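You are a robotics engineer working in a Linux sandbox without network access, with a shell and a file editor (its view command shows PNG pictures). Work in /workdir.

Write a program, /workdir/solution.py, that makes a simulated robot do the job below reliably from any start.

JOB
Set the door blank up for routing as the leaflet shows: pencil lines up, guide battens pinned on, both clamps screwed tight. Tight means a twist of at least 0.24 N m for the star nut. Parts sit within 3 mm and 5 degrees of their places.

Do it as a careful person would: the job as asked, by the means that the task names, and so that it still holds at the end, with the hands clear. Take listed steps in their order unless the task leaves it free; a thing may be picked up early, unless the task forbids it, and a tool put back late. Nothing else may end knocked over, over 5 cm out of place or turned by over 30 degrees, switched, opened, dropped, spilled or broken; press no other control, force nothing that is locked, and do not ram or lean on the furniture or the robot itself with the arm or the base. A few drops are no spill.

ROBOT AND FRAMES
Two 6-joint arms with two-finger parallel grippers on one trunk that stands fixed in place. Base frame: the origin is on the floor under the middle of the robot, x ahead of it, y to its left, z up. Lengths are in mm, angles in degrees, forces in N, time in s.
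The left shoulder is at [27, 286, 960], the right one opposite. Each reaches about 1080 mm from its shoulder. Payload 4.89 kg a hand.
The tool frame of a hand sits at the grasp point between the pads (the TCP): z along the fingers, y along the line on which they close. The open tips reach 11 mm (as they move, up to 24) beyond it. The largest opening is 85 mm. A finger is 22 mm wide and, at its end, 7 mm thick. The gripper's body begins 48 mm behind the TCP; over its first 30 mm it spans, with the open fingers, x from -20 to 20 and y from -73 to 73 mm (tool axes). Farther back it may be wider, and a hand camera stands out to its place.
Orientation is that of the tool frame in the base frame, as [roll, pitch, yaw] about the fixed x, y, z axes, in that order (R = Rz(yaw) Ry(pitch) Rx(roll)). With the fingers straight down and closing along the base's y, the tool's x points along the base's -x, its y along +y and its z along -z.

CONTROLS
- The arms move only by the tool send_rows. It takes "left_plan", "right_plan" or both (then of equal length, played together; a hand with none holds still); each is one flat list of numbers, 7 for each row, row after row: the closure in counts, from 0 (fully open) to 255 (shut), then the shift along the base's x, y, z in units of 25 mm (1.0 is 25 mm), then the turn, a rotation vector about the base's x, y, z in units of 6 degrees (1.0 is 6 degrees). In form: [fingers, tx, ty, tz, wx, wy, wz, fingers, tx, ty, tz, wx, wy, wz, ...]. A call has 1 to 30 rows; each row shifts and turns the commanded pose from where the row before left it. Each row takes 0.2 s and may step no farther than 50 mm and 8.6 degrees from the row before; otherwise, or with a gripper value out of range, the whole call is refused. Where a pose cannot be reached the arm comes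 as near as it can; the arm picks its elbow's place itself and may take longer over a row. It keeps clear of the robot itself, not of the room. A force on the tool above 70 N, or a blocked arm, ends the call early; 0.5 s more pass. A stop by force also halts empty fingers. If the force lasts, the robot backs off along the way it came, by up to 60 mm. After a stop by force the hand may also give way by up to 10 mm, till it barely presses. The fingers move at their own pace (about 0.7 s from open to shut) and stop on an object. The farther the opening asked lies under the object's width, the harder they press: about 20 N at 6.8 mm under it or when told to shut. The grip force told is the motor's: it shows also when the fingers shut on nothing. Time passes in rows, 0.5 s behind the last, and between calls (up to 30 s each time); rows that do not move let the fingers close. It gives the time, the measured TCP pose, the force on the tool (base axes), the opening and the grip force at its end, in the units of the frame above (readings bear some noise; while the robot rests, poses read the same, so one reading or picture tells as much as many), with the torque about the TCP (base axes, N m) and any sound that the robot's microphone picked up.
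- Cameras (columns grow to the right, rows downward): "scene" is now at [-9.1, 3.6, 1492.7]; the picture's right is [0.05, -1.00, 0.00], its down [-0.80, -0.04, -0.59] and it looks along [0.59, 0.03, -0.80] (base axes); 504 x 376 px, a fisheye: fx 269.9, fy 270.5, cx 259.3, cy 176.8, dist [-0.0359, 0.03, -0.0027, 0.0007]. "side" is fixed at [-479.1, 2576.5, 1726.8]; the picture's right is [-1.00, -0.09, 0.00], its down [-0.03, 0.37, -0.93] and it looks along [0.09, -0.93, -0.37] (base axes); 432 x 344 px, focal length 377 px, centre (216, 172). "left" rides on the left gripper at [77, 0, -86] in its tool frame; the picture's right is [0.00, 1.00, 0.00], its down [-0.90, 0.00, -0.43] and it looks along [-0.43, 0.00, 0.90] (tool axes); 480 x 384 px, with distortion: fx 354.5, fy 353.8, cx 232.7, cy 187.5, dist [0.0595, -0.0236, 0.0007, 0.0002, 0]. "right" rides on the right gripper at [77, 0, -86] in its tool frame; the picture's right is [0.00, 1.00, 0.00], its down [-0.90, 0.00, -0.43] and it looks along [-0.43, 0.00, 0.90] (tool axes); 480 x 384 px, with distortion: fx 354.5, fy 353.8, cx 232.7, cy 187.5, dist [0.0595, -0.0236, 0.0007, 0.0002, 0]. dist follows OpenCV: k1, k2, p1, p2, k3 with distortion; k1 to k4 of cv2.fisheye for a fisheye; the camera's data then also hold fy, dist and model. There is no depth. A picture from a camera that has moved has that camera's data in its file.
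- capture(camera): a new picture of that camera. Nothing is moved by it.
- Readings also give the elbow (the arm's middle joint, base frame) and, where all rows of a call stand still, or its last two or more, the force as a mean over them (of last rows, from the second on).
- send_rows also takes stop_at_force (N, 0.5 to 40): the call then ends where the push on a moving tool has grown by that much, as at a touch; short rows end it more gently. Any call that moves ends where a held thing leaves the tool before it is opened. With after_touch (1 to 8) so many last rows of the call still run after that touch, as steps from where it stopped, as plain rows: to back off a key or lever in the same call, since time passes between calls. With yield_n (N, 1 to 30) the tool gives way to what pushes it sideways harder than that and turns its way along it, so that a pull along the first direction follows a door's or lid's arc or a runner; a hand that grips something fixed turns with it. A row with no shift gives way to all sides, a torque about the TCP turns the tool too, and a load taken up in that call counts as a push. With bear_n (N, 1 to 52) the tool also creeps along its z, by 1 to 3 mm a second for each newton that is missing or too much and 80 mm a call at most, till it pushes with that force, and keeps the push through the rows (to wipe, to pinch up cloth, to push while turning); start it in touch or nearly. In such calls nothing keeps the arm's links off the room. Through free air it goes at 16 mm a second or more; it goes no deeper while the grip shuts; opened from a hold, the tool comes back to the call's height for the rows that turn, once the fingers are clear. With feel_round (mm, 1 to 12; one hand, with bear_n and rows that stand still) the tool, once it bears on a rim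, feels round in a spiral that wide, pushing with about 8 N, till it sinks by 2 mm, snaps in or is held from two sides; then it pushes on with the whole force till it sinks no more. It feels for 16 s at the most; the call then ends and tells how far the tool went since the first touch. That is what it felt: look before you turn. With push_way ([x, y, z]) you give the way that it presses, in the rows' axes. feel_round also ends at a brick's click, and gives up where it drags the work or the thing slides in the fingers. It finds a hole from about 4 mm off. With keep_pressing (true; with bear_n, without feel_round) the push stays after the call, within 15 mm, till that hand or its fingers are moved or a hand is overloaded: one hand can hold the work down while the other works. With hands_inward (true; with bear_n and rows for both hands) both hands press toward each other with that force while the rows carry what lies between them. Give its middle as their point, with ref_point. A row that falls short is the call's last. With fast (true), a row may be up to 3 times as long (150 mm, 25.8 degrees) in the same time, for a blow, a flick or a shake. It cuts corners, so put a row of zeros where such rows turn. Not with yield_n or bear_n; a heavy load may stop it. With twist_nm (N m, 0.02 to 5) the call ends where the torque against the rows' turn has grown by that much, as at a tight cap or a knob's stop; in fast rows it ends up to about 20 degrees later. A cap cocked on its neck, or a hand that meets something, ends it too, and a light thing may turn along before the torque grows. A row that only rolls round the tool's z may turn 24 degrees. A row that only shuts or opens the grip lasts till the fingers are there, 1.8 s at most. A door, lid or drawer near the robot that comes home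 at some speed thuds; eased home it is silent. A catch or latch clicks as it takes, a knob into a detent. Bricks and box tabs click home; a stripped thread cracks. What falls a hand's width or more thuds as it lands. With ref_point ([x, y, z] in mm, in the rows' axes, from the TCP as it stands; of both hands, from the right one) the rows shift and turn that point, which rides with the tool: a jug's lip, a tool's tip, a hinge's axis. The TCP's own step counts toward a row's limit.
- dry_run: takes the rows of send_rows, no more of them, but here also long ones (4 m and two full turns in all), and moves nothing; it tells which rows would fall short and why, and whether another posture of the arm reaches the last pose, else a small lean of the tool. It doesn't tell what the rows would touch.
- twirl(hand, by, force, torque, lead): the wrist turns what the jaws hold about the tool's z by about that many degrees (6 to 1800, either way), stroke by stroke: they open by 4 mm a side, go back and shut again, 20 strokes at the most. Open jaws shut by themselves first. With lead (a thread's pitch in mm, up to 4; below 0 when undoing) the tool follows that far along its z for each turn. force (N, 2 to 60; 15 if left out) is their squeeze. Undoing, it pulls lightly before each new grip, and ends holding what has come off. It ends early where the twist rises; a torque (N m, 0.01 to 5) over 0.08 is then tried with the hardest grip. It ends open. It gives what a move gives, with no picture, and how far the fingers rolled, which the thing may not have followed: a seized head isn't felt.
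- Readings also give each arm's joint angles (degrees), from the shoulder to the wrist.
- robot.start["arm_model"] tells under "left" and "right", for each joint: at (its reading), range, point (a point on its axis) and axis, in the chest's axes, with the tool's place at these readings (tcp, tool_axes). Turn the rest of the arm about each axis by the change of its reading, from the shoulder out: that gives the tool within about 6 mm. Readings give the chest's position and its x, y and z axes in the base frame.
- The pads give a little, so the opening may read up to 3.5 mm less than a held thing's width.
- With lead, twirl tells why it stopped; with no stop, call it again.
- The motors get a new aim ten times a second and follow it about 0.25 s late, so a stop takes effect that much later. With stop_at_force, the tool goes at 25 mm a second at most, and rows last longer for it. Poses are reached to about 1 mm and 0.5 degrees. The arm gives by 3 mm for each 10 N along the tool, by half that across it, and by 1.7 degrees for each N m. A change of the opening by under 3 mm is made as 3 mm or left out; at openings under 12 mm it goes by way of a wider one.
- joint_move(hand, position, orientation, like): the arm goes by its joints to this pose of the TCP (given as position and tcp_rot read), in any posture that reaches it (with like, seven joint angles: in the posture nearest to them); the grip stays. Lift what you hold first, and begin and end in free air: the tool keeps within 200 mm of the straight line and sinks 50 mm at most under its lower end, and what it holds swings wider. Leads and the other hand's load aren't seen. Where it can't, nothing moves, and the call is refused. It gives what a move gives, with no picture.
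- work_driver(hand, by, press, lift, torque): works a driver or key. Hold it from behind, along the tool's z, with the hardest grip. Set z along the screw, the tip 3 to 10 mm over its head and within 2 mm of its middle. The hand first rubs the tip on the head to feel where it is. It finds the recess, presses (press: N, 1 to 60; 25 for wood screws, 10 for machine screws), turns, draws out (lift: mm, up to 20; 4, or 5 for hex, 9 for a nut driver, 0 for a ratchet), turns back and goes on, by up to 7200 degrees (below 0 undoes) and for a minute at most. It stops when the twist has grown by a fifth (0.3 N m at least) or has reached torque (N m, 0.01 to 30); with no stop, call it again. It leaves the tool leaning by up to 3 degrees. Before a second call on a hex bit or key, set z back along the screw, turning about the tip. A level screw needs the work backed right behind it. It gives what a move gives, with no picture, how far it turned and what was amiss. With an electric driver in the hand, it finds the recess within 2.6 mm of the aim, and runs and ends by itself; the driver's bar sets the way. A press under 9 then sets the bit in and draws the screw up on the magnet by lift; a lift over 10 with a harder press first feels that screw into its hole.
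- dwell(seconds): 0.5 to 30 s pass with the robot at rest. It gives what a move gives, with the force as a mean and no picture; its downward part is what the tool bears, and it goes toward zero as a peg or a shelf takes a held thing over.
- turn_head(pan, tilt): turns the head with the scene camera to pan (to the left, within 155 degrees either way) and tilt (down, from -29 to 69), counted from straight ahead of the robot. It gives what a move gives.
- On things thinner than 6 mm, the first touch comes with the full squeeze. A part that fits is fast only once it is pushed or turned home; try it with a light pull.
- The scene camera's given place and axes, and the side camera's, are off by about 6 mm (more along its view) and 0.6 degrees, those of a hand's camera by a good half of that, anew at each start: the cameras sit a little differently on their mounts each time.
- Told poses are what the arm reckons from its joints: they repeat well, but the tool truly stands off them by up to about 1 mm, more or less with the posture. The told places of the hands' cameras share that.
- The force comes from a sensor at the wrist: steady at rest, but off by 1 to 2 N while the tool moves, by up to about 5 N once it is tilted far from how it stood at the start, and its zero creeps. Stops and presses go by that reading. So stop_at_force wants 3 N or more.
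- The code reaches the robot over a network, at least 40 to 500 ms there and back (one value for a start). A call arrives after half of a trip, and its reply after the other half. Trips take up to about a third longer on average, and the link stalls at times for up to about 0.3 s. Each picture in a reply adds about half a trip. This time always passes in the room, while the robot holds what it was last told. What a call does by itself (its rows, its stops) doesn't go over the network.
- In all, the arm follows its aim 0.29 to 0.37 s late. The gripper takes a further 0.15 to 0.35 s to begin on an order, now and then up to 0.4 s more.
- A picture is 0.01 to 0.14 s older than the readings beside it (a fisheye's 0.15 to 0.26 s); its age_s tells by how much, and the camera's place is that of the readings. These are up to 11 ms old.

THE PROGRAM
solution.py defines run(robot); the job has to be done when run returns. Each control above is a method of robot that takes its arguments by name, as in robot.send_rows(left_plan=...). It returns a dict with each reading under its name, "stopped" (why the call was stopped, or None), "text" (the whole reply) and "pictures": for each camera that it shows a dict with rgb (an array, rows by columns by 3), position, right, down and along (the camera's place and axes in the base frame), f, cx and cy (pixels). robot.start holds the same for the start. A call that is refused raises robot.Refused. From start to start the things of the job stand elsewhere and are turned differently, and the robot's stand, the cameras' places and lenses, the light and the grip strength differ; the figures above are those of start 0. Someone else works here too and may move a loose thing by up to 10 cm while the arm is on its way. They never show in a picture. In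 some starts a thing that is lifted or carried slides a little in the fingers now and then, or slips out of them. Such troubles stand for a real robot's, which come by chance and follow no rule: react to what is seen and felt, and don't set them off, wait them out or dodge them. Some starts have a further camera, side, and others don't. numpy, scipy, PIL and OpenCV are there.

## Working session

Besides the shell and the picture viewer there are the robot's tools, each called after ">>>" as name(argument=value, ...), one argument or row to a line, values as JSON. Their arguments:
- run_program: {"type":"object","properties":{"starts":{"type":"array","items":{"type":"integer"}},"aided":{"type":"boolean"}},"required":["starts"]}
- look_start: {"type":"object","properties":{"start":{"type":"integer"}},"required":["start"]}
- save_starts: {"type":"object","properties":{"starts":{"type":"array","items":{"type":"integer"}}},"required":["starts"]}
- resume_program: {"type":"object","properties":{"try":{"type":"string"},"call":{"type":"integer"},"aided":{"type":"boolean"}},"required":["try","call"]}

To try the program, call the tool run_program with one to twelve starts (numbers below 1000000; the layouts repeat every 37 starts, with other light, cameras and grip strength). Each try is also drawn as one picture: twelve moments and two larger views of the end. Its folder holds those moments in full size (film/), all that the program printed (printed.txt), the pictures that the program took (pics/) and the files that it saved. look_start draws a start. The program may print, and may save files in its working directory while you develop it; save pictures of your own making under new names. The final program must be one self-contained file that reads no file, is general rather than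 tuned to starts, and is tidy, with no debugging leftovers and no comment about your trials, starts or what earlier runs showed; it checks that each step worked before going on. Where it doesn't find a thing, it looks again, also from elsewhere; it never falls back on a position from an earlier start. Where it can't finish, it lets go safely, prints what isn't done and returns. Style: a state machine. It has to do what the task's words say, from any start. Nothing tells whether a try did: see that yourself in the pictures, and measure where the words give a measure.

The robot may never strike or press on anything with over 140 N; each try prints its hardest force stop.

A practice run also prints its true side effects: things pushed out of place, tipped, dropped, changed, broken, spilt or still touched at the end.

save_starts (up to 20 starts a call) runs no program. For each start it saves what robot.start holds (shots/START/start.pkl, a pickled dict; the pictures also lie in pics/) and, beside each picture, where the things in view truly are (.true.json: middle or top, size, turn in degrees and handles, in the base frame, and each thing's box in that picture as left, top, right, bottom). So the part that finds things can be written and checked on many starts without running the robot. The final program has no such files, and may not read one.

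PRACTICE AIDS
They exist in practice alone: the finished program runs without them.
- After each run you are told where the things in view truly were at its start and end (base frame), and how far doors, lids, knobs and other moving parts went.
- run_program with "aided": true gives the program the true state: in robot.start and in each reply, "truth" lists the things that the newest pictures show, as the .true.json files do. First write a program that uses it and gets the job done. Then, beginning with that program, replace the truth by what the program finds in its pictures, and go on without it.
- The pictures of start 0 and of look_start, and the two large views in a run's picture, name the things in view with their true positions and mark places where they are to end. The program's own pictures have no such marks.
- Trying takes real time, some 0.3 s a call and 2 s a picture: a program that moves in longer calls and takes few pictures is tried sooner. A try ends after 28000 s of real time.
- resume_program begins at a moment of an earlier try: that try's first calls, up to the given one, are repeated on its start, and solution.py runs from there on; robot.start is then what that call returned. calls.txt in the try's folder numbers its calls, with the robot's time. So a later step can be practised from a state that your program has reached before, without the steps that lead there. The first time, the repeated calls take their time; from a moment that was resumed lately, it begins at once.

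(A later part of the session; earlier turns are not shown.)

```bash
cd /workdir && cat src/f_find.py
```

```text
# ---------------------------------------------------------------- finding things

CELL = 2.0
ON_TABLE = (6, 6, 0.3, 0, 0, 5)
PIN_AT_REST = (3, 3, 0.3, 0, 0, 8)


def hulls_of(models):
    return [pose(hull) for shape, pose in models for hull in shape.hulls()]


class Mosaic:
    """The views laid on a level plane in cells of 2 mm, leaving out what the fingers and known things cover."""

    def __init__(self, views, z, known=(), grow=1):
        rim = np.vstack([v.on_level([(0, 0), (v.width, 0), (0, v.height), (v.width, v.height)], z) for v in views])
        self.corner = np.maximum(rim[:, :2].min(0), (480, -800)) // CELL * CELL
        far = np.maximum(np.minimum(rim[:, :2].max(0), (1250, 800)), self.corner + 20)
        x, y = np.meshgrid(*(np.arange(a, b, CELL) for a, b in zip(self.corner, far)), indexing="ij")
        points, hulls = np.dstack([x, y, np.full_like(x, z)]), hulls_of(known)
        self.views, self.pixels, self.weights = views, [], []
        for view in views:
            pixels = view.project(points)
            free = sample((~(view.hidden | view.silhouette(hulls, grow))).astype(np.float32), pixels) > 0.9
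            self.pixels.append(pixels)
            self.weights.append((free & view.inside(pixels)) * unit(view.camera.p - points)[..., 2] ** 16)
        self.seen = sum(self.weights) > 0

    def layers(self, colour):
        return [sample(v.colours[colour].astype(np.float32), pixels) for v, pixels in zip(self.views, self.pixels)]

    def share(self, colour):
        """How much of each cell has this colour, with the most upright views counting most."""
        total = sum(w * layer for w, layer in zip(self.weights, self.layers(colour)))
        return (total / np.maximum(sum(self.weights), 1e-30)).astype(np.float32)

    def place(self, cell):
        return self.corner + CELL * np.asarray(cell, float)


def rectangles(mosaic, kind, limit):
    """Places (x, y, yaw) where a patch of the kind's size and colour stands free, the best first."""
    both = np.dstack([mosaic.share(kind.colour), mosaic.seen.astype(np.float32)])
    if both[..., 0].sum() < 0.4 * kind.size[0] * kind.size[1] / CELL ** 2:
        return []
    length, width = (max(1, int(s / CELL) - 3) for s in kind.size[:2])
    ends, sides = (int(s / 2 / CELL) + 3 for s in kind.size[:2])
    side, found = int(np.hypot(*both.shape[:2])), []
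    for yaw in np.arange(0, min(kind.period, 180), np.clip(500 / kind.size[0], 2, 15)):
        spin = turn("z", yaw)[:2, :2]
        shift = np.array(both.shape[:2]) / 2 - spin @ (side / 2, side / 2)
        turned = cv2.warpAffine(both, np.c_[spin[::-1, ::-1], shift[::-1]], (side, side), flags=cv2.WARP_INVERSE_MAP)
        filled, seen = cv2.split(cv2.blur(turned, (width, length)))
        across, along = cv2.blur(turned[..., 0], (width, 2)), cv2.blur(turned[..., 0], (2, length))
        border = (np.maximum(np.roll(across, ends, 0), np.roll(across, -ends, 0))
                  + np.maximum(np.roll(along, sides, 1), np.roll(along, -sides, 1)))
        score = (filled / np.maximum(seen, 0.55) - 0.4 * border + 0.2 * (seen - 1)).astype(np.float32)
        for _ in range(limit):
            _, best, _, (column, row) = cv2.minMaxLoc(score)
            if best < 0.45:
                break
            found.append((best, *mosaic.place(spin @ (row, column) + shift), yaw))
            score[max(0, row - ends):row + ends, max(0, column - sides):column + sides] = 0
    kept = []
    for _, x, y, yaw in sorted(found, reverse=True):
        if not any((np.abs(flat(a, b, 0, c).local((x, y, 0))[:2]) < kind.size[:2] * 0.6).all() for a, b, c in kept):
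            kept.append((x, y, yaw))
    return kept[:limit]


def nearest_views(views, point, count=3):
    """Those views that show the point best."""
    showing = [v for v in views if v.inside(v.project(point), -40)]
    return sorted(showing, key=lambda v: norm(v.project(point) - (v.width / 2, v.height * 0.4)))[:count]


def flat_fits(kind, views, table, known):
    """Fits of the things of a kind that lie flat on the table (the door: on its rest) besides the known, the best first."""
    level, found = table + (REST.size[2] if kind is DOOR else 0), []
    for x, y, yaw in rectangles(Mosaic(views, level + 0.7 * kind.size[2], known), kind, kind.count + 2):
        near = nearest_views(views, np.array([x, y, level]))
        fits = [fit_pose(kind.shape, flat(x, y, level, yaw + swing), near, ON_TABLE, known, 7.0)
                for swing in ((0, 15, 30, 45) if kind is NUT else (0,))]
        found.append(max(fits, key=lambda fit: fit[1]))
    return sorted((fit for fit in found if fit[1] > 0.55), key=lambda fit: -fit[1])


SHANK = np.array([(0, 0, z) for z in range(-21, -2, 2)], float)


def pin_pose(head, yaw, rise):
    """A pin with its head's middle here and its shank rising by so many degrees."""
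    return Pose(head, turn("z", yaw) @ turn("y", 90 + rise)) * Pose((0, 0, -7))


def lying_pin_fits(head, views, bench):
    """Fits of a pin that lies on its head here, for the directions in which a shank stands out most."""
    poses = [pin_pose(head, yaw, 0) for yaw in range(0, 360, 6)]
    lines = np.array([[pose(SHANK + (0, y, 0)) for y in (-5.5, 0, 5.5)] for pose in poses])
    contrast = np.zeros(len(poses))
    for view in views:
        pixels = view.project(lines)
        left, middle, right = np.moveaxis(sample(view.tone, pixels), 1, 0)
        contrast += (np.minimum(norm(middle - left), norm(middle - right)).clip(0, 0.5) * view.shows(pixels).all(1)).mean(1)
    peaks = (contrast >= np.maximum(np.roll(contrast, 1), np.roll(contrast, -1))) & (contrast > 0.7 * contrast.max())
    fits = []
    for i in [i for i in np.argsort(-contrast) if peaks[i] and contrast[i] > 0.07 * len(views)][:3]:
        propped = [pin_pose(head, 6 * i, rise) for rise in range(0, 52, 2)]
        free = ~bench.fills(np.array([pose(SHANK) for pose in propped]) - 3 * UP).any(1)
        fits.append(fit_pose(PIN.shape, propped[free.argmax()], views, PIN_AT_REST, bench.models(), 4.5, flat(*head)))
    return [(pose, support) for pose, support in fits if bench.fills(pose(SHANK)).mean() < 0.3]


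def leans(pose, bench):
    """Whether a pin can stand like this: its tip on something, its head against something, and clear of both."""
    collar = np.array([(11 * np.cos(a), 11 * np.sin(a), z) for a in np.arange(12) * np.pi / 6 for z in (-4, 7)])
    return (bench.fills(pose((0, 0, -26)) - 6 * UP) and bench.fills(pose(collar)).any()
            and not bench.fills(pose(SHANK) + UP).any())


def leaning_pin_fits(head, views, bench):
    """Fits of a pin that holds its head up here."""
    poses = [pin_pose(head, yaw, rise) for rise in range(-84, -11, 12) for yaw in np.arange(0, 360, 14 / np.cos(np.radians(rise)))]
    poses = sorted((pose for pose in poses if leans(pose, bench)),
                   key=lambda pose: -sum(Trace(view, PIN.shape, pose, reach=2).clearness for view in views))
    fits = [fit_pose(PIN.shape, pose, views, (3, 3, 3, 6, 6, 0), bench.models(), 4.5, pose * Pose((0, 0, 7)))
            for pose in poses[:5]]
    return [(pose, support - 0.1) for pose, support in fits if pose.lean < 75 and leans(pose, bench)]


def pin_fits(view, centre, views, bench):
    """Fits of a pin to a blue patch: lying on something level, or where the other views show blue too."""
    ray = np.array([view.on_level(centre, bench.table + height)[0] for height in np.arange(7, 90, 2.0)])
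    heads = [view.on_level(centre, level + 7)[0] for level in (bench.table, *(bench.jig.p[2] + np.array([0, 18, 30, 46])))]
    heads = [h for h in heads if bench.fills(h - 9 * UP) and not bench.fills(h)] or heads[:1]
    showing = lambda head: [v for v in nearest_views(views, head) if v.shows(v.project(head))]
    fits = [fit for head in heads for fit in lying_pin_fits(head, showing(head), bench)]
    votes = sum(sample(v.colours["blue"].astype(np.float32), v.project(ray)) * v.shows(v.project(ray)) for v in views)
    agreed = ray[votes > votes.max() - 0.5]
    if max((fit[1] for fit in fits), default=0) < 0.7 and np.ptp(agreed[:, 2]) < 45 and agreed[:, 2].mean() > bench.table + 13:
        fits += leaning_pin_fits(agreed.mean(0), showing(agreed.mean(0)), bench)
    return fits


def head_centres(view, bench):
    """Pixels at which the view may show the head of an unknown pin; a large patch may be several that touch."""
    known = hulls_of(t.model for t in bench.things if t.kind.colour == "blue")
    count, labels = cv2.connectedComponents((view.colours["blue"] & ~view.hidden & ~view.silhouette(known, 2)).astype(np.uint8))
    for label in range(1, count):
        pixels = np.argwhere(labels == label)[:, ::-1].astype(float)
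        point = view.on_level(pixels.mean(0), bench.table + 7)[0]
        area = len(pixels) * (norm(point - view.camera.p) / view.K[0, 0]) ** 2
        if 70 < area < 750 and bench.on_table(point):
            pixels = pixels[np.argsort(pixels @ np.linalg.eigh(np.cov(pixels.T))[1][:, 1])]
            for heads in range(1 + int(area / 450), 2 + int(area / 270)):
                yield from (part.mean(0) for part in np.array_split(pixels, heads))


def find_pins(views, bench):
    """Fits of the pins that the views show besides the known ones, the best first."""
    fits, pins = [], []
    for view in views:
        for centre in head_centres(view, bench):
            sure = [pose((0, 0, 7)) for pose, support in fits if support > 0.7]
            if all(norm(view.on_level(centre, head[2])[0] - head) > 9 for head in sure):
                fits += sorted(pin_fits(view, centre, views, bench), key=lambda fit: fit[1])[-1:]
    for pose, support in sorted(fits, key=lambda fit: -fit[1]):
        head = pose((0, 0, 7))
        if support > 0.45 and all(norm(v.on_level(v.project(head), other((0, 0, 7))[2])[0] - other((0, 0, 7))) > 10
                                  for other, _ in pins for v in nearest_views(views, head, 1)):
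            pins.append((pose, support))
    return pins


def find_jig(views, table):
    """The jig's pose, from its board's size and its edges; None where no view shows it."""
    fits = [fit_pose(JIG.shape, flat(x, y, table + BOARD, wrap(yaw, 180)), views, (10, 10, 10, 0, 0, 3), reach=14.0)
            for x, y, yaw in rectangles(Mosaic(views, table + BOARD), JIG, 3)]
    pose, support = max(fits, key=lambda fit: fit[1], default=(None, 0))
    return pose if support > 0.25 else None


def calibrate(views, jig):
    """The camera's true mount on the hand and the jig's pose, from views of the jig and of the hand's own pads."""
    spread = (2.5, 2.5, 2.5, 0.4, 0.4, 0.4, 6, 6, 6, 0, 0, 2)
    x = np.zeros(12)
    for width, widths in passes(10.0) + passes(3.0):
        for view in views:
            view.remount(MOUNT.nudged(x))
        on_jig = [t for t in (Trace(v, JIG.shape, jig.nudged(x[6:]), reach=width) for v in views) if t.count]
        on_pads = [Trace(v, finger_shape(v.opening), v.tool, reach=1.5 * width, masked=False) for v in views[-2:]]

        def shifts(values):
            mount, pose = MOUNT.nudged(values), jig.nudged(values[6:])
            return ([t.shift(pose, t.view.tool * mount) for t in on_jig]
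                    + [t.shift(t.view.tool, t.view.tool * mount) for t in on_pads])

        x, matched = settle_edges(on_jig + on_pads, shifts, x, spread, widths)
    for view in views:
        view.remount(MOUNT.nudged(x))
    return MOUNT.nudged(x), jig.nudged(x[6:]), float(matched.mean())


def table_edge(views, table, axis):
    """The least x (axis 0) or y (axis 1) at which the views show table."""
    mosaic = Mosaic(views, table)
    counts = cv2.erode((mosaic.share("table") > 0.5).astype(np.uint8), np.ones((5, 5), np.uint8)).sum(1 - axis)
    wide = np.flatnonzero(counts * CELL > 80)
    return mosaic.corner[axis] + CELL * (wide[0] - 2) if len(wide) else None


def map_clutter(views, bench):
    """Heights for whatever else stands on the table: small things count as low, a wide board as leaning back."""
    mosaic = Mosaic(views, bench.table, bench.models(), grow=4)
    bare = np.any([(layer < 0.5) & (w > 0) for layer, w in zip(mosaic.layers("any"), mosaic.weights)], 0)
    other = (mosaic.seen & ~bare).astype(np.uint8)
    first = np.maximum((np.array([bench.front + 8, bench.wall + 24]) - mosaic.corner) // CELL, 0).astype(int)
    other[:first[0]] = other[:, :first[1]] = 0
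    other = cv2.morphologyEx(other, cv2.MORPH_OPEN, np.ones((5, 5), np.uint8))
    count, labels, stats, _ = cv2.connectedComponentsWithStats(other)
    heights = np.zeros(other.shape + (2,), np.float32)
    for label in range(1, count):
        patch = labels == label
        if stats[label, cv2.CC_STAT_WIDTH] * CELL > 250:
            heights[patch, 1] = 1
        else:
            heights[patch, 0] = 85 if patch.sum() * CELL ** 2 > 5000 else 25
    to_map = np.c_[np.eye(2) * CELL, (mosaic.corner - MAP_CORNER)[::-1]]
    heights, board = cv2.split(cv2.warpAffine(heights, to_map, MAP_SIZE[::-1], flags=cv2.INTER_NEAREST))
    bench.backdrop = np.maximum.accumulate(board, 0) > 0
    bench.clutter = np.maximum(heights, np.minimum(2.4 * np.cumsum(bench.backdrop, 0), 280)).astype(np.float32)


def find_things(views, bench, kinds):
    """Adds to the bench's things those of these kinds that the views show besides the known ones."""
    for kind in kinds:
        missing = kind.count - sum(t.kind is kind for t in bench.things)
        if missing > 0:
            fits = find_pins(views, bench) if kind is PIN else flat_fits(kind, views, bench.table, bench.models())
            bench.things += [Thing(kind, pose) for pose, _ in fits[:missing]]


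FLAT_KINDS = (DOOR, STRIP, LONG, SHORT, BLOCK, BAR, NUT)


def colour_share(thing, views, others):
    """How much of the thing's top the views show, and how much of that has its colour."""
    points = thing.pose(thing.kind.patch)
    seen, coloured = np.zeros(len(points), bool), np.zeros(len(points), bool)
    for view in views:
        pixels = view.project(points)
        shown = view.shows(pixels)
        for shape, pose in others:
            shown &= ~shape.hides(pose, points, view.camera.p)
        seen |= shown
        coloured |= shown & (sample(view.colours[thing.kind.colour].astype(np.float32), pixels) > 0.5)
    return seen.mean(), coloured.sum() / max(1, seen.sum())


def refit(thing, views, bench):
    """Brings a loose thing's pose up to date; tells whether it still lies about there."""
    kind, others = thing.kind, bench.without(thing).models()
    if kind is PIN:
        fits = [fit_pose(PIN.shape, thing.pose, views, PIN_AT_REST, others, 4.5, flat(*thing.pose((0, 0, 7))))]
        fits += [(pose, support - 0.05) for pose, support in find_pins(views, bench.without(thing)) if norm(pose.p - thing.pose.p) < 15]
    else:
        fits = [fit_pose(kind.shape, thing.pose, views, ON_TABLE, others, 7.0, flat(*thing.pose.p))]
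    fits = [fit for fit in fits if fit[1] > 0.45 and colour_share(Thing(kind, fit[0]), views, others)[1] > 0.6]
    thing.pose = max(fits, key=lambda fit: fit[1], default=[thing.pose])[0]
    return bool(fits)


def refresh(views, bench, wanted=None):
    """Follows the loose things in view; returns those that have gone from their places."""
    gone = []
    for thing in bench.loose():
        seen, coloured = colour_share(thing, views, bench.without(thing).models())
        if (seen > 0.6 or thing is wanted) and not refit(thing, views, bench) and (coloured < 0.85 or thing is wanted):
            gone.append(thing)
    bench.things = [t for t in bench.things if t not in gone or t.kind is REST]
    find_things(views, bench, FLAT_KINDS + (PIN,))
    return gone


def fit_in_hand(kind, view, known, others=()):
    """The pose of a held thing and how well it matches: about as known, or slid and turned between the pads."""
    y, z = view.tool.R[:, 1], known.R[:, 2]
    if kind is PIN:
        middle, firm, free = known((0, 0, 7)), (0.2, 0.4, 1.0, 3.0, 0.5, 0), (1.5, 0.4, 2.0, 3.0, 6.0, 0)
        slides = itertools.product((0,), (0,), range(-4, 9, 2), (-3, 0, 3), range(-48, 49, 6), (0,))
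    else:
        middle, firm, free = view.tool((0, 0, 16)), (2.0, 0.4, 1.0, 0.6, 1.0, 0.7), (3.0, 0.4, 2.0, 0.6, 3.0, 0.7)
        slides = itertools.product(range(-8, 9, 2), (0,), (-9, -5, -1, 3), (0,), range(-18, 19, 4), (0,))
    x = unit(cross(y, z))
    pivot = Pose(middle, np.c_[x, cross(z, x), z])
    moved = lambda change: (pivot.nudged(change) * pivot.inv() * known, pivot.nudged(change))
    stays = [moved((0, 0, 0, swing, 0, 0)) for swing in ((0, -3, 3) if kind is PIN else (0,))]
    best = max((fit_pose(kind.shape, pose, [view], firm, others, 5.0, at) for pose, at in stays), key=lambda fit: fit[1])
    if best[1] < 0.9:
        starts = sorted(map(moved, slides), key=lambda start: -Trace(view, kind.shape, start[0], others, 1.5).clearness)
        slid = max((fit_pose(kind.shape, pose, [view], free, others, 4.0, at) for pose, at in starts[:6]), key=lambda fit: fit[1])
        if slid[1] > best[1] + (0.12 if kind in (PIN, NUT) else 0.06):
            return slid
    return best


# ---------------------------------------------------------------- finding a part that has fallen

def edge_field(view, known):
    """The direction of the edges in a picture, as a doubled angle's cosine and sine, leaving out those of known things."""
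    dy, dx = np.gradient(view.tone, axis=(0, 1))
    field = np.dstack([(dx * dx - dy * dy).sum(2), (2 * dx * dy).sum(2)]) / ((dx * dx + dy * dy).sum(2) + 0.07 ** 2)[..., None]
    explained = view.hidden.astype(np.uint8)
    for model in known:
        trace = Trace(view, *model, known, 0.0)
        for pixel, normal in zip(trace.pixels, trace.normals):
            ends = [tuple((pixel + side * 2.5 * normal[::-1] * [1, -1]).round().astype(int)) for side in SIGNS]
            cv2.line(explained, *ends, 1, 4)
    return (field * (1 - explained)[..., None]).astype(np.float32)


def resting_states(kind, relief, places, inset):
    """For rows (x, y, yaw): rows (x, y, z, yaw, pitch, roll) of the part lying as low as it can on what is there."""
    u, v = (np.linspace(-1, 1, int(size / 9) + 2, dtype=np.float32) * (size / 2 - inset) for size in kind.size[:2])
    c, s = (f(np.radians(places[:, 2]))[:, None, None] for f in (np.cos, np.sin))
    cells = map_cells(places[:, None, None, :2] + np.stack([c * u[:, None] - s * v, s * u[:, None] + c * v], -1))
    under = relief.layers[2][cells[..., 0], cells[..., 1]]
    slopes = np.array([0] + [side * a for a in (0.03, 0.06, 0.1, 0.15, 0.21, 0.28, 0.37, 0.5, 0.7) for side in SIGNS], np.float32)
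    along = np.stack([(under - a * u[:, None]).max(1) for a in slopes], 1)
    heights = np.stack([(along - b * v).max(2) for b in slopes], 2) + 2 * (np.abs(slopes)[:, None] + np.abs(slopes))
    a, b = np.unravel_index(heights.reshape(len(places), -1).argmin(1), heights.shape[1:])
    return np.c_[places[:, :2], relief.bench.table + heights.min((1, 2)), places[:, 2],
                 np.degrees(np.arctan(np.c_[-slopes[a], slopes[b]]))]


def edge_match(kind, states, views, fields):
    """How well the edges of the part's top meet edges in the views, for each row of states."""
    top = np.flatnonzero(kind.shape.points[:, 2] > 0.49 * kind.size[2])
    top = top[np.linspace(0, len(top) - 1, 60).astype(int)]
    turns = Rotation.from_euler("ZYX", states[:, 3:], degrees=True).as_matrix().transpose(0, 2, 1)
    points, tangents = kind.shape.points[top] @ turns + states[:, None, :3], kind.shape.tangents[top] @ turns
    match = np.zeros(len(states))
    for view, field in zip(views, fields):
        pixels = view.project(points)
        x, y = np.moveaxis(unit(view.project(points + tangents) - pixels + 1e-9), 2, 0)
        match -= ((sample(field, pixels) * np.dstack([x * x - y * y, 2 * x * y])).sum(2) * view.inside(pixels)).mean(1)
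    return match


def find_fallen(kind, views, bench, near):
    """Fits of a part that lies anyhow, on the jig or on other things, round about a pose."""
    random, relief, known = np.random.default_rng(0), Relief(bench), bench.models()
    fields = [edge_field(view, known) for view in views]
    blurred = lambda width: [cv2.GaussianBlur(field, (0, 0), width) for field in fields]
    coarse, states = blurred(3.5), []
    for spread, inset in itertools.product((0.1, 0.2, 0.35, 0.35, 0.5, 0.5, 0.7, 0.7), (1.0, 6.0)):
        places = random.normal((*near.p[:2], near.yaw), spread * np.array([100, 100, 9000 / kind.size[0]]), (2000, 3))
        batch = resting_states(kind, relief, places, inset)
        states.append(batch[np.argsort(-edge_match(kind, batch, views, coarse))[:8]])
    states = np.vstack(states)
    step = np.array([3, 3, 4, 250 / kind.size[0], 350 / kind.size[0], min(4, 200 / kind.size[1])])
    for width in (3.5, 3.0, 2.5, 2.0, 2.0, 1.5, 1.5, 1.0):
        tries = states[:, None] + random.normal(0, step * width / 3, (len(states), 40, 6)) * (np.arange(40) > 0)[:, None]
        match = edge_match(kind, tries.reshape(-1, 6), views, blurred(width)).reshape(len(states), -1)
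        states = tries[np.arange(len(states)), match.argmax(1)][np.argsort(-match.max(1))[:max(12, len(states) * 3 // 4)]]
    poses = [Pose(state[:3], Rotation.from_euler("ZYX", state[3:], degrees=True).as_matrix()) for state in states]
    fits = [fit_pose(kind.shape, pose, views, (4, 4, 4, 4, 4, 4), known, 6.0) for pose in poses]
    return [(pose, support) for pose, support in fits if bench.fills(pose(kind.patch - 3 * UP)).mean() < 0.15
            and colour_share(Thing(kind, pose), views, known)[1] > 0.6]


def locate(kind, views, bench, near):
    """The best fit of a part that is not among the known things, round about a pose."""
    if kind is PIN:
        fits = find_pins(views, bench)
    else:
        fits = flat_fits(kind, views, bench.table, bench.models())
        if max((support for _, support in fits), default=0) < 0.85:
            fits += [(pose, support - 0.05) for pose, support in find_fallen(kind, views, bench, near)]
    return max(fits, key=lambda fit: fit[1], default=(None, 0.0))
```

```bash
cd /workdir && sed -n 1,300p src/h_job.py
```

```text
# ---------------------------------------------------------------- the job

USUAL_TABLE_HEIGHT = 740.0
PARKED = {"left": hand_pose((480, 420, 1120)), "right": hand_pose((500, -300, 1120))}
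SURVEY = {"right": ((700, -440), (930, -440), (930, -150), (700, -150)),
          "left": ((700, 440), (930, 440), (930, 150), (700, 150))}
CAUGHT = {STRIP: 6.0, DOOR: 8.0, LONG: 7.0, SHORT: 4.5, PIN: 8.0, BAR: 5.0, NUT: 8.0}
PRESS_DOWN = [0.0, 0.0, -1.0]
ASIDE = defaultdict(lambda: 2.9, {LONG: 1.9})
PROUD = defaultdict(lambda: 5.0, {SHORT: 4.5, PIN: 3.5, NUT: 2.8})
TRIES_PER_PART = 30
PITCH, TIGHTENING_TORQUE = 1.25, 0.35


def misfit(kind, pose, place):
    """How far a part stands aside from a place, and how far over it, at the most."""
    points = np.array([(0, 0, -10), (0, 0, 14)]) if kind in (PIN, NUT) else kind.skin[kind.skin[:, 2] == 0]
    misses = [place.local(variant(points)) - points for variant in variants(kind, pose)]
    return min((norm(miss[:, :2]).max(), miss[:, 2].max()) for miss in misses)


class Setback(Exception):
    """A step has failed; the job goes on from a fresh plan."""


class Job:
    """A state machine: each state is a method that returns the next one."""

    def __init__(self, robot):
        self.robot = robot
        self.arms = {hand: Arm(robot, hand) for hand in HANDS}
        self.arm = self.arms["right"]
        fore = posture("right", self.arm.pose)[2][:, 1].min()
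        self.bench = Bench(USUAL_TABLE_HEIGHT, fore - LINK_RADIUS - 1)
        self.jigs = {}
        self.move = self.held = None
        self.tight = False
        self.tries, self.trouble = 0, "too many tries"

    def run(self, state):
        endings = {self.give_up: self.park, self.park: self.report, self.report: None}
        while state:
            note(state.__name__)
            try:
                state = state()
            except (Setback, self.robot.Refused) as why:
                note("SETBACK", why)
                self.tries, self.trouble = self.tries + 1, why
                state = endings.get(state, self.recover)
            if state and state not in endings and self.tries > TRIES_PER_PART:
                state = self.give_up

    # -------- moving and looking

    def use(self, hand):
        """Makes this the working arm, after parking the other."""
        for other in self.arms.values():
            if other.hand != hand and norm(other.pose.p - PARKED[other.hand].p) > 20:
                self.arm = other
                self.travel(PARKED[other.hand])
        self.arm = self.arms[hand]
        self.bench.jig = self.jigs.get(hand, self.bench.jig)

    def travel(self, goal, opening=None):
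        """Takes the working hand, with what it holds, to the goal by a free way; tells whether there was one."""
        arm, bench, carrying = self.arm, self.bench, self.held is not None
        if opening is not None and opening < arm.opening - 3:
            arm.grip(opening)
        skin = ANY_OPENING if (opening or 0) > arm.opening + 3 else np.vstack(hand_skin(round(arm.opening)))
        if carrying:
            bench, skin = bench.without(self.move.thing), np.vstack([skin, self.held(self.move.thing.kind.skin)])
        way = Relief(bench).route(arm.hand, arm.pose, goal, skin)
        if way is None:
            note("no way", arm.pose, goal)
            return False
        arm.asked = arm.asked if opening is None else opening
        if not arm.go(*way, step=32.0 if carrying else 48.0):
            raise Setback("the %s arm was stopped on its way: %s" % (arm.hand, arm.reply["stopped"]))
        if carrying:
            self.keep_hold()
        return True

    def withdraw(self):
        """Raises the hand until it could open wide."""
        arm, relief = self.arm, Relief(self.bench)
        way = [arm.pose]
        while len(way) < 8 and (len(way) < 3 or relief.gap(way[-1](ANY_OPENING), 8) < 9):
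            way.append(way[-1].raised(20))
        arm.go(way[2], drawn_in(arm.hand, way[-1]))

    def look_at(self, target, distance, **choice):
        """A view of the target by the working hand, as a list: empty where it finds no place to look from."""
        for tool in itertools.islice(vantages(self.arm.hand, Relief(self.bench), np.array(target, float), distance, **choice), 6):
            if self.travel(tool, 85.0):
                return [self.arm.look()]
        return []

    def look_round(self, target, distance):
        """Two views of the target from places apart."""
        yaw, aside = 0.5 * stance(self.arm.pose)[0], 0.2 * distance * turn("z", 135 + 70 * self.tries)[:, 0]
        return [view for side in SIGNS for view in self.look_at(target + side * aside, distance, yaw=yaw)]

    def scan(self):
        """Views of the whole table, from a little elsewhere after each setback."""
        views, shift = [], 45 * turn("z", 100 * self.tries)[:, 0] * bool(self.tries)
        for hand in ("right", "left"):
            self.use(hand)
            for x, y in SURVEY[hand]:
                views += self.look_at(shift + (x, y, self.bench.table), 400.0)
        return views

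    # -------- getting to know the bench

    def find_wall(self):
        """The table's right edge tells how far the right arm may go."""
        self.use("right")
        views = self.look_at((780, -520, self.bench.table), 480.0)
        edge = views and table_edge(views, self.bench.table, 1)
        if edge:
            self.bench.wall = min(self.bench.wall, edge - 10)
        return self.survey

    def survey(self):
        """Finds the jig, learns from it how each hand's camera sits, and maps the table."""
        bench, views, jigs = self.bench, self.scan(), {}
        bench.jig = find_jig(views, bench.table)
        if bench.jig is None:
            raise Setback("the jig was not found")
        for hand, side in (("left", 1), ("right", -1)):
            self.use(hand)
            own = [view for view in views if view.hand == hand]
            for yaw in (70, 0, -75):
                own += self.look_at(bench.jig((-20, side * 50, 15)), 300.0, yaw=side * yaw, yaws=(0, 10, -10))
            self.arm.mount, jigs[hand], support = calibrate(own, bench.jig)
            note(hand, self.arm.mount.p - MOUNT.p, jigs[hand], support)
            if support < 0.7:
                raise Setback("the jig's edges don't match in the %s hand's pictures" % hand)
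        bench.jig, bench.table = jigs["right"], np.mean([jig.p[2] for jig in jigs.values()]) - BOARD
        wall, bench.front = (table_edge(views, bench.table, axis) for axis in (1, 0))
        if wall is None or bench.front is None:
            raise Setback("the table's edges were not found")
        bench.wall, self.jigs = wall - 15, jigs
        self.take_stock(views)
        return self.choose

    def take_stock(self, views):
        for kinds in (FLAT_KINDS, (PIN,)):
            find_things(views, self.bench, kinds)
            map_clutter(views, self.bench)
        note(self.bench.table, self.bench.wall, self.bench.front, len(self.bench.things))

    def search(self):
        """Looks over the whole table again."""
        views, kind = self.scan(), self.next_seat()[0]
        refresh(views, self.bench)
        self.take_stock(views)
        if not self.bench.loose(kind):
            self.tries += 6
            raise Setback("a %s was not found" % kind.name)
        return self.choose

    # -------- taking a part

    def next_seat(self, kinds=ORDER):
        filled = [thing.seat for thing in self.bench.things]
        return next(((kind, seat) for kind in kinds for seat in kind.seats if seat not in filled), (None, None))

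    def plan(self, things):
        kind = things[0].kind
        self.move = best_move(self.bench, things, self.next_seat([kind])[1], aside=kind is not self.next_seat()[0])
        if self.move is None:
            self.bench.things = [thing for thing in self.bench.things if thing not in things]
            raise Setback("no grip was found for a " + kind.name)

    def choose(self):
        self.move, self.tight, self.tries = None, False, self.tries + 1
        kind, seat = self.next_seat()
        if kind is None:
            return self.park
        things = self.bench.over(kind, seat)[:1] or self.bench.loose(kind)
        if not things:
            return self.search
        self.plan(things)
        note(self.move.hand, self.move.thing, stance(self.move.tool), "cost %.1f" % self.move.cost, self.move.seat)
        return self.approach

    def approach(self):
        """Looks at the thing from above, and once more from just over the grip, as it may have been moved."""
        bench, thing = self.bench, self.move.thing
        self.use(self.move.hand)
        views = self.look_at(thing.pose.p, 170.0 + 0.55 * thing.kind.size[0], yaw=stance(self.move.tool)[0] * 0.6)
        count = len(bench.loose(thing.kind))
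        if views and thing in refresh(views, bench, thing):
            return self.check if len(bench.loose(thing.kind)) < count else self.choose
        self.plan([thing])
        move = self.move
        self.use(move.hand)
        if not self.travel(move.tool.raised(HOVER), move.opening):
            raise Setback("there was no way to the " + thing.kind.name)
        before = move.tool
        if not refit(thing, [self.arm.look()], bench) or norm(move.tool.p - before.p) > 3:
            raise Setback("the %s has moved" % thing.kind.name)
        note(thing, move.tool.p - before.p, stance(move.tool), move.opening)
        return self.grasp if move.grip.width else self.shove

    def shove(self):
        """Sets the shut fingertips down behind the thing and pushes it along."""
        move, arm = self.move, self.arm
        arm.go(move.tool.raised(20))
        arm.go(move.tool, step=5.0, stop_at_force=4.0)
        note("at", off(arm.pose, move.tool), arm.force)
        if arm.pose.p[2] > move.tool.p[2] + 1.5:
            raise Setback("the fingers did not get behind the " + move.thing.kind.name)
        start, (shift, _) = arm.pose, move.shoved(move.distance + Shove.GAP)
        went = arm.go(move.tool.moved(shift), step=5.0, stop_at_force=10.0)
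        note("shoved", move.grip.family[1], move.grip.steer, move.distance, went, norm(arm.pose.p - start.p), arm.force)
        move.thing.pose = move.shoved(max(0.0, norm(arm.pose.p - start.p) - Shove.GAP))[1]
        self.bench.failed_grips[move.grip.family] += 1
        arm.go(arm.pose.moved(-3 * unit(shift)))
        self.withdraw()
        return self.choose

    def holding(self):
        width = self.move.grip.width
        return max(1.5, width - 4) < self.arm.opening < width + 4

    def keep_hold(self):
        if not self.holding():
            raise Setback("the %s slipped out" % self.move.thing.kind.name)

    def grasp(self):
        move, arm = self.move, self.arm
        arm.go(move.tool.raised(24))
        if arm.go(move.tool, step=8.0, stop_at_force=5.0) or arm.pose.p[2] < move.tool.p[2] + 1.0:
            note("at", off(arm.pose, move.tool))
            miss = move.tool.local(arm.pose.p) * [1, 0, 1]
            arm.grip(max(0.0, move.grip.width - 10))
            note("width", arm.opening, arm.force)
            if self.holding():
                self.held = move.grip.pose.inv().moved(-miss)
                arm.go(arm.pose.raised(HOVER - 12), step=12.0)
                if move.thing.kind is DOOR and not self.bench.loose(REST):
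                    self.bench.things.append(Thing(REST, move.thing.pose.at_height(self.bench.table)))
                self.keep_hold()
                return self.lay_down if move.seat is None else self.carry
            arm.grip(move.opening)
        raise Setback("the grip on the %s missed" % move.thing.kind.name)

    def lay_down(self):
        """Lays the held thing on the place planned for it, else on any free one."""
        move, arm, bench = self.move, self.arm, self.bench
        relief, kind = Relief(bench.without(move.thing)), move.thing.kind
        places = [move.target] * (move.seat is None) + [v for p in itertools.islice(free_places(relief, kind), 40) for v in variants(kind, p)]
        for hold, place in itertools.product((self.held.inv(), move.grip.pose), places):
            goal = resting(bench, place * hold, move.grip)
            cost, opening = hold_cost(relief, arm.hand, goal, move.grip)
            if cost < 6 and self.travel(goal.raised(20)):
                arm.go(goal.raised(0.3), step=4.0, stop_at_force=4.0)
                move.thing.pose, self.held = place, None
                arm.grip(opening)
                self.withdraw()
                return self.inspect if move.seat else self.choose
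        raise Setback("there was no place to lay the %s down" % kind.name)

    # -------- putting a part into its seat

    def feel_load(self, view):
        """Measures how the thing sits between the pads."""
        thing, known = self.move.thing, view.tool * self.held
        pose, support = fit_in_hand(thing.kind, view, known, self.bench.without(thing).models())
        note("in hand", off(pose, known), "%.2f" % support)
        if support > 0.55:
            self.held = view.tool.inv() * pose

    def over_seat(self, inward, height, offset=(0, 0)):
        """The tool's pose that has the held part at a point of its way into the seat."""
        move = self.move
        toward = -np.sign(move.seat.p) * ((0, 1, 0) if move.thing.kind is SHORT else (1, 0, 0))
        return self.bench.jig * move.target.moved(inward * toward + (*offset, height)) * self.held.inv()

    def carry(self):
        kind = self.move.thing.kind
        if kind is not PIN:
            self.feel_load(self.arm.look())
        inward, height = WAYS_IN[kind][0]
        if not self.travel(self.over_seat(inward, height + 4)):
            raise Setback("there was no way to the seat of the " + kind.name)
        return self.insert if kind is PIN else self.seat

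    def sight_seat(self):
        """Measures the held part and the jig afresh from where the hand hovers."""
        move, arm, bench = self.move, self.arm, self.bench
        view = arm.look()
        self.feel_load(view)
        others = bench.without(move.thing).models()[1:] + [(move.thing.kind.shape, view.tool * self.held)]
        jig, support = fit_pose(JIG.shape, self.jigs[arm.hand], [view], (0.4, 0.4, 0.3, 0, 0, 0.1), others, 4.0)
        note("jig", off(jig, self.jigs[arm.hand]), "%.2f" % support)
        bench.jig = jig if support > 0.6 else self.jigs[arm.hand]
```

```bash
cd /workdir && sed -n 300,520p src/h_job.py; cat src/x_exp.py src/z_drop.py build.sh lg.py
```

```text
        bench.jig = jig if support > 0.6 else self.jigs[arm.hand]
        relief, last = Relief(bench.without(move.thing)), self.over_seat(*WAYS_IN[move.thing.kind][-1])
        if not relief.reaches(arm.hand, last, 0.0) or not relief.room(last.raised(1.5), move.grip.width):
            raise Setback("the %s has slid too far in the fingers" % move.thing.kind.name)

    def feel_about(self, middle, radius):
        """Bears lightly on a part that has caught and circles round the middle, so that it drops in."""
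        z, rows = self.arm.pose.p[2], []
        for i in range(24):
            size, angle = radius * min(1.0, (i + 2) / 14, (23 - i) / 3), i * np.pi / 3.5
            swing = turn("z", 0.3 * size * np.sin(1.7 * angle))
            rows.append(Pose((*(middle.p[:2] + size * np.array([np.cos(angle), np.sin(angle)])), z), swing @ middle.R))
        self.arm.send(rows, bear_n=5.0, push_way=PRESS_DOWN)

    def lower(self, inward, height):
        """Takes the held part to the next point of its way in; tells whether it got there."""
        arm, goal = self.arm, self.over_seat(inward, height)
        if arm.pose.p[2] < goal.p[2] + 1.5:
            return arm.go(goal, step=3.0)
        for radius in (1.2, 2.2, None):
            went = arm.go(goal, step=2.0, stop_at_force=4.5)
            note("   ", height, went, off(arm.pose, goal), arm.force)
            self.keep_hold()
            if arm.pose.p[2] < goal.p[2] + 1.2:
                return True
            if radius is None or self.move.thing.kind is NUT:
                return False
            self.feel_about(goal, radius)
            note("felt", arm.reply["stopped"], off(arm.pose, goal), arm.force)

    def is_down(self):
        """Whether all of the held part has come down to where it is to be let go."""
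        self.keep_hold()
        move, view = self.move, self.arm.look()
        self.feel_load(view)
        kind = move.thing.kind
        place = (self.bench.jig * move.target).raised(WAYS_IN[kind][-1][1])
        miss = place.local(view.tool(self.held(kind.skin))) - kind.skin
        note("miss", miss.min(0), miss.max(0))
        return miss[:, 2].max() < CAUGHT[kind]

    def seat(self):
        kind, arm = self.move.thing.kind, self.arm
        (inward, height), *way = WAYS_IN[kind]
        for _ in range(3):
            self.sight_seat()
            arm.go(self.over_seat(inward, height - 2), step=6.0)
            if all(self.lower(*point) for point in way) and kind is SHORT:
                self.feel_about(self.over_seat(0.3, 0), 1.1)
            if self.is_down():
                return self.release
            note("CAUGHT")
            arm.go(arm.pose.at_height(self.over_seat(inward, height + 4).p[2]), self.over_seat(inward, height + 4), step=12.0)
            self.keep_hold()
        raise Setback("the %s would not go into its seat" % kind.name)

    def insert(self):
        """Tries the pin's tip in its hole, then a little nearer and farther as the camera sees it."""
        arm = self.arm
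        ahead = self.bench.jig.R.T @ unit(arm.pose.R[:, 2] * [1, 1, 0])
        for shift in (0, -2.5, 2.5, -5, 5):
            self.sight_seat()
            over, entered, deep = (self.over_seat(0, height, shift * ahead[:2]) for height in (28, 21, 11))
            arm.go(over, step=4.0)
            went = arm.go(entered, step=1.0, stop_at_force=3.5) and arm.go(deep, step=2.0, stop_at_force=6.0)
            note(shift, went, off(arm.pose, deep), arm.force)
            if self.is_down():
                return self.release
            note("CAUGHT")
            arm.go(arm.pose.at_height(over.p[2] + 7), step=8.0)
            self.keep_hold()
        raise Setback("a pin would not go into its hole")

    def release(self):
        move = self.move
        move.thing.pose, self.held = self.bench.jig * move.target, None
        self.arm.grip(move.release)
        self.withdraw()
        return {PIN: self.push_home, NUT: self.screw}.get(move.thing.kind, self.check)

    def push_home(self):
        """Presses on the pin's head with the lower corner of the shut fingertips."""
        move, arm = self.move, self.arm
        place = self.bench.jig * move.target
        home = Pose(place((0, 0, 14)), (place * move.grip.pose).R) * Pose((-11, 0, -tip_reach(0)))
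        if not self.travel(home.raised(34), 0.0):
            raise Setback("there was no way to the pin's head")
        arm.go(home.raised(18))
        went = arm.go(home.raised(-4), step=2.0, stop_at_force=10.0)
        note("pushed", went, arm.pose.p - home.p, arm.force)
        if arm.pose.p[2] > home.p[2] + 1.0:
            arm.send([arm.pose] * 10, bear_n=25.0, push_way=PRESS_DOWN)
            note("pushed harder", arm.pose.p - home.p, arm.force)
        self.withdraw()
        return self.check

    def screw(self):
        """Twirls the nut down its stud until the twist rises; one that has bound too high is first undone a little."""
        move, arm = self.move, self.arm
        home = self.bench.jig * move.target * move.grip.pose
        if not self.travel(home.raised(HOVER), move.release):
            raise Setback("there was no way to the nut")
        arm.go(home.raised(24))
        for _ in range(6):
            arm.go(home.raised(np.clip(arm.pose.p[2] - home.p[2], 0, 7)), step=4.0, stop_at_force=5.0)
            by, lead = (-720, -PITCH) if self.tight else (1800, PITCH)
            arm.reply = self.robot.twirl(hand=arm.hand, by=by, force=15, torque=TIGHTENING_TORQUE, lead=lead)
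            arm.asked = arm.opening
            note(arm.reply["stopped"], arm.pose.p - home.p)
            self.tight = by > 0 and "twist" in (arm.reply["stopped"] or "")
            if self.tight:
                break
        arm.grip(move.release)
        self.withdraw()
        return self.check

    # -------- checking

    def sight(self, thing, seat, views):
        """A part's pose, about a seat or round where it was; how well that matches; how far it is aside from and over the seat."""
        rest, kind, fits = self.bench.without(thing), thing.kind, [(thing.pose, 0.0)]
        if seat:
            others = rest.models()
            jig, _ = fit_pose(JIG.shape, self.jigs[self.arm.hand], views, (0.6, 0.6, 0.4, 0, 0, 0.1), others[1:] + [thing.model], 4.0)
            starts = itertools.product((0, 7, 13) if kind in (PIN, NUT) else (0,), (0, 15, 30, 45) if kind is NUT else (0,))
            spread = (2, 2, 2, 1, 1, 8) if kind is NUT else (2, 2, 2, 0.7, 1.5, 1)
            fits += [fit_pose(kind.shape, jig * seat * flat(0, 0, z, yaw), views, spread, others) for z, yaw in starts]
        if views and max(support for _, support in fits) < 0.85:
            fits.append(locate(kind, views, rest, thing.pose))
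        pose, support = max(fits, key=lambda fit: fit[1])
        note("SIGHT", kind.name, off(pose, jig * seat) if seat else pose, np.array([fit[1] for fit in fits[1:]]))
        return (pose, support, *(misfit(kind, pose, jig * seat) if seat else (np.inf, np.inf)))

    def review(self, views):
        """Seated parts that have been knocked aside count as loose again, with those that lie on them."""
        bench = self.bench
        for thing in [t for t in bench.things if t.seat and t.kind in (LONG, SHORT, BAR) and t is not self.move.thing]:
            above = [t for t in bench.over(thing.kind, thing.seat) if t.seat] if thing.seat else ()
            if (thing.seat and not any(t.kind in (PIN, NUT) for t in above)
                    and colour_share(thing, views, bench.without(thing).models())[0] > 0.6):
                pose, support, aside, _ = self.sight(thing, thing.seat, views)
                if support > 0.75 and aside > ASIDE[thing.kind]:
                    note("KNOCKED", aside)
                    thing.pose = pose
                    for loosened in [thing] + above:
                        loosened.seat = None

    def inspect(self):
        self.review(self.look_round(self.bench.jig((0, 0, 30)), 380.0))
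        return self.choose

    def check(self):
        """Looks where the part has come to rest: in its seat, part way in, or somewhere about."""
        move, bench, thing, kind = self.move, self.bench, self.move.thing, self.move.thing.kind
        seat = move.seat if move.seat and norm(thing.pose.p[:2] - (bench.jig * move.seat).p[:2]) < 60 else None
        for distance in (200.0 + 0.5 * kind.size[0], 320.0 + 0.4 * kind.size[0], 480.0):
            views = self.look_round(thing.pose.p, distance)
            pose, support, aside, over = self.sight(thing, seat, views)
            if support > (0.5 if kind is PIN else 0.65):
                break
        else:
            bench.things = bench.without(thing).things
            raise Setback("the %s was not found again" % kind.name)
        thing.pose, bench.things = pose, bench.without(thing).things + [thing]
        self.review(views)
        if aside < ASIDE[kind] and over < PROUD[kind] and (self.tight or kind is not NUT):
            thing.pose, thing.seat, self.tries = pose if kind is NUT else bench.jig * seat, seat, 0
            bench.failed_grips.clear()
        elif aside < ASIDE[kind] and (kind is NUT or kind is PIN and bench.failed_grips[move.grip.family] < 2):
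            self.tries += 5
            bench.failed_grips[move.grip.family] += 1
            return self.screw if kind is NUT else self.push_home
        return self.choose

    # -------- setbacks and the end

    def recover(self):
        if not self.jigs:
            self.tries += 6
            return self.survey
        if self.move:
            self.bench.failed_grips[self.move.grip.family] += 1
        if self.held is not None and self.holding():
            return self.lay_down
        fell, self.held = self.held and self.arm.pose * self.held, None
        self.withdraw()
        if fell:
            note("FELL", fell)
            self.move.thing.pose = fell.at_height(min(fell.p[2], self.bench.table + 60))
        return self.check if fell else self.choose

    def give_up(self):
        """Sets down whatever is held where the hand is."""
        print("Gave up:", self.trouble)
        arm, held, self.held = self.arm, self.held, None
        if held is not None:
            arm.go(arm.pose.at_height(self.bench.table), step=4.0, stop_at_force=4.0)
            arm.grip(self.move.opening)
        self.withdraw()
        return self.park

    def park(self):
        self.use("left")
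        self.use("right")
        return self.report

    def report(self):
        for kind in ORDER:
            missing = len(kind.seats) - sum(t.kind is kind and t.seat is not None for t in self.bench.things)
            if missing:
                print("Not done: %d x %s" % (missing, kind.name))
        return None


def run(robot):
    job = Job(robot)
    job.run(job.find_wall)


import pickle,time,traceback
SHOTS=[]; CALLS=[0]; LOG=[]
np.set_printoptions(precision=2,suppress=True,linewidth=170)
def _dev_look(self,tag=''):
    r=self.robot.capture(camera=self.hand); p=dict(r['pictures'][self.hand]); v=View(p,self)
    p.update(tag=tag or STATE[0],cam=self.hand,tcp=(self.pose.p,self.pose.R),opening=self.opening,truth=r.get('truth'),mount=(self.mount.p,self.mount.R),job=snapshot(JOB[0])); del p['rgb']
    SHOTS.append(p); v.index=len(SHOTS)-1; v.truth=r.get('truth'); note('#%d'%v.index)
    return v
Arm.look=_dev_look
STATE=['']; JOB=[None]; SNAPS={}
KINDS={k.name:k for k in ORDER+(BLOCK,REST)}
pk=lambda p: None if p is None else (p.p,p.R)
def snapshot(j):
    b=j.bench
    return dict(table=b.table,wall=b.wall,front=b.front,jig=pk(b.jig),jigs={h:pk(p) for h,p in j.jigs.items()},mounts={h:pk(a.mount) for h,a in j.arms.items()},held=pk(j.held),
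      things=[(t.kind.name,pk(t.pose),None if t.seat is None else t.kind.seats.index(t.seat)) for t in b.things],kind=j.move and j.move.thing.kind.name)
def restore(j,d,maps):
    b=j.bench; b.table,b.wall,b.front,b.jig=d['table'],d['wall'],d['front'],Pose(*d['jig']); j.jigs={h:Pose(*p) for h,p in d['jigs'].items()}
    for h,a in j.arms.items(): a.mount=Pose(*d['mounts'][h])
    b.things=[]
    for n,p,s in d['things']:
        t=Thing(KINDS[n],Pose(*p)); t.seat=None if s is None else t.kind.seats[s]; b.things.append(t)
    b.clutter,b.backdrop=maps[0].astype(np.float32),maps[1]
def note(*a):
    if len(a)==1 and hasattr(Job,str(a[0])):
        STATE[0]=a[0]
        if a[0]=='choose': SNAPS[CALLS[0]]=snapshot(JOB[0])
        LOG.append('\n[%s@%d]'%(a[0],CALLS[0]) if a[0]=='choose' else '[%s]'%a[0]); return
    LOG.append(' '.join('%.2f'%x if isinstance(x,float) else str(x) for x in a)+';')
def off(a,b): return '%s%s'%((a.p-b.p).round(1),to_rotvec(a.R@b.R.T).round(2))
class Counted:
    def __init__(s,r): s._r=r
    def __getattr__(s,n):
        f=getattr(s._r,n)
        if n in('start','Refused'): return f
        def g(**k): CALLS[0]+=1; return f(**k)
        return g
_init=Job.__init__
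def _dev_init(self,robot): _init(self,robot); JOB[0]=self
Job.__init__=_dev_init
RESUME=[None]
_jrun=Job.run
def _dev_run(self,state):
    if RESUME[0] is None: return _jrun(self,state)
    import zlib,base64
    call,d,maps=pickle.loads(zlib.decompress(base64.b85decode(RESUME[0]))); restore(self,d,maps); CALLS[0]=call
    r=self.robot.dwell(seconds=0.5)
    for a in self.arms.values(): a.reply=r; a.asked=a.opening
    self.arm=max(self.arms.values(),key=lambda a:norm(a.pose.p-PARKED[a.hand].p))
    _jrun(self,self.choose)
Job.run=_dev_run
_run=run
def run(robot):
    t0=time.time()
    try: _run(Counted(robot))
    except Exception: print(traceback.format_exc()[-900:])
    finally:
        b=JOB[0].bench; import zlib
        pickle.dump(SHOTS,open('shots.pkl','wb')); open('snaps.pkl','wb').write(zlib.compress(pickle.dumps((SNAPS,(b.clutter.astype(np.int16),b.backdrop)))))
        import re
        text=re.sub(r'\[ +','[',re.sub(r' +',' ',' '.join(LOG))); open('log.txt','w').write(text)
        print('seated',sum(t.seat is not None for t in b.things),'calls',CALLS[0],'real %.0f'%(time.time()-t0),[l[8:60] for l in LOG if l.startswith('SETBACK')][:8],'caught',sum(l.startswith('CAUGHT') for l in LOG))

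# dev: lets go of parts on the way, to practise finding and taking them again
TRIES_PER_PART=16
_send=Arm.send; _rng=np.random.default_rng(); _dropped=Counter()
DROP_KINDS={STRIP:0.4,DOOR:0.5,LONG:0.6,SHORT:0.6,PIN:0.5,BAR:0.7,NUT:0.8}
def _drop_send(self,poses,**options):
    j=JOB[0]
    if j.held is not None and STATE[0] in('carry','lay_down') and not options and len(poses)>6:
        key=(j.move.thing.kind,sum(t.seat is not None for t in j.bench.things))
        _dropped[key]+=1
        if _dropped[key]==1 and _rng.random()<DROP_KINDS.get(key[0],0):
            k=int(_rng.integers(1,len(poses)-3)); asked=self.asked; note('INDUCED',k,len(poses))
            rows=[]; last=self.pose
            for i,pose in enumerate(poses[:min(k+4,30)]):
                w=asked if i<min(k,26) else j.move.grip.width+7
                rows+=[float(np.clip((85-w)*3,0,255)),*(pose.p-last.p)/25,*to_rotvec(pose.R@last.R.T)/6]; last=pose
            self.reply=self.robot.send_rows(**{self.hand+'_plan':[float(v) for v in rows]})
            _send(self,[self.pose]*2)
            return False
    return _send(self,poses,**options)
Arm.send=_drop_send
#!/bin/bash
# usage: build.sh [extra files]
cat src/[a-w]_*.py "$@" > solution.py && python3 -m py_compile solution.py && wc -l solution.py
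import sys,re
# lg.py run pattern [maxchars]
t=open(sys.argv[1]+'/log.txt').read().split('\n')
for l in t:
    if re.search(sys.argv[2],l): print(re.sub(r'np.float64','',l)[:int(sys.argv[3]) if len(sys.argv)>3 else 1500])
```

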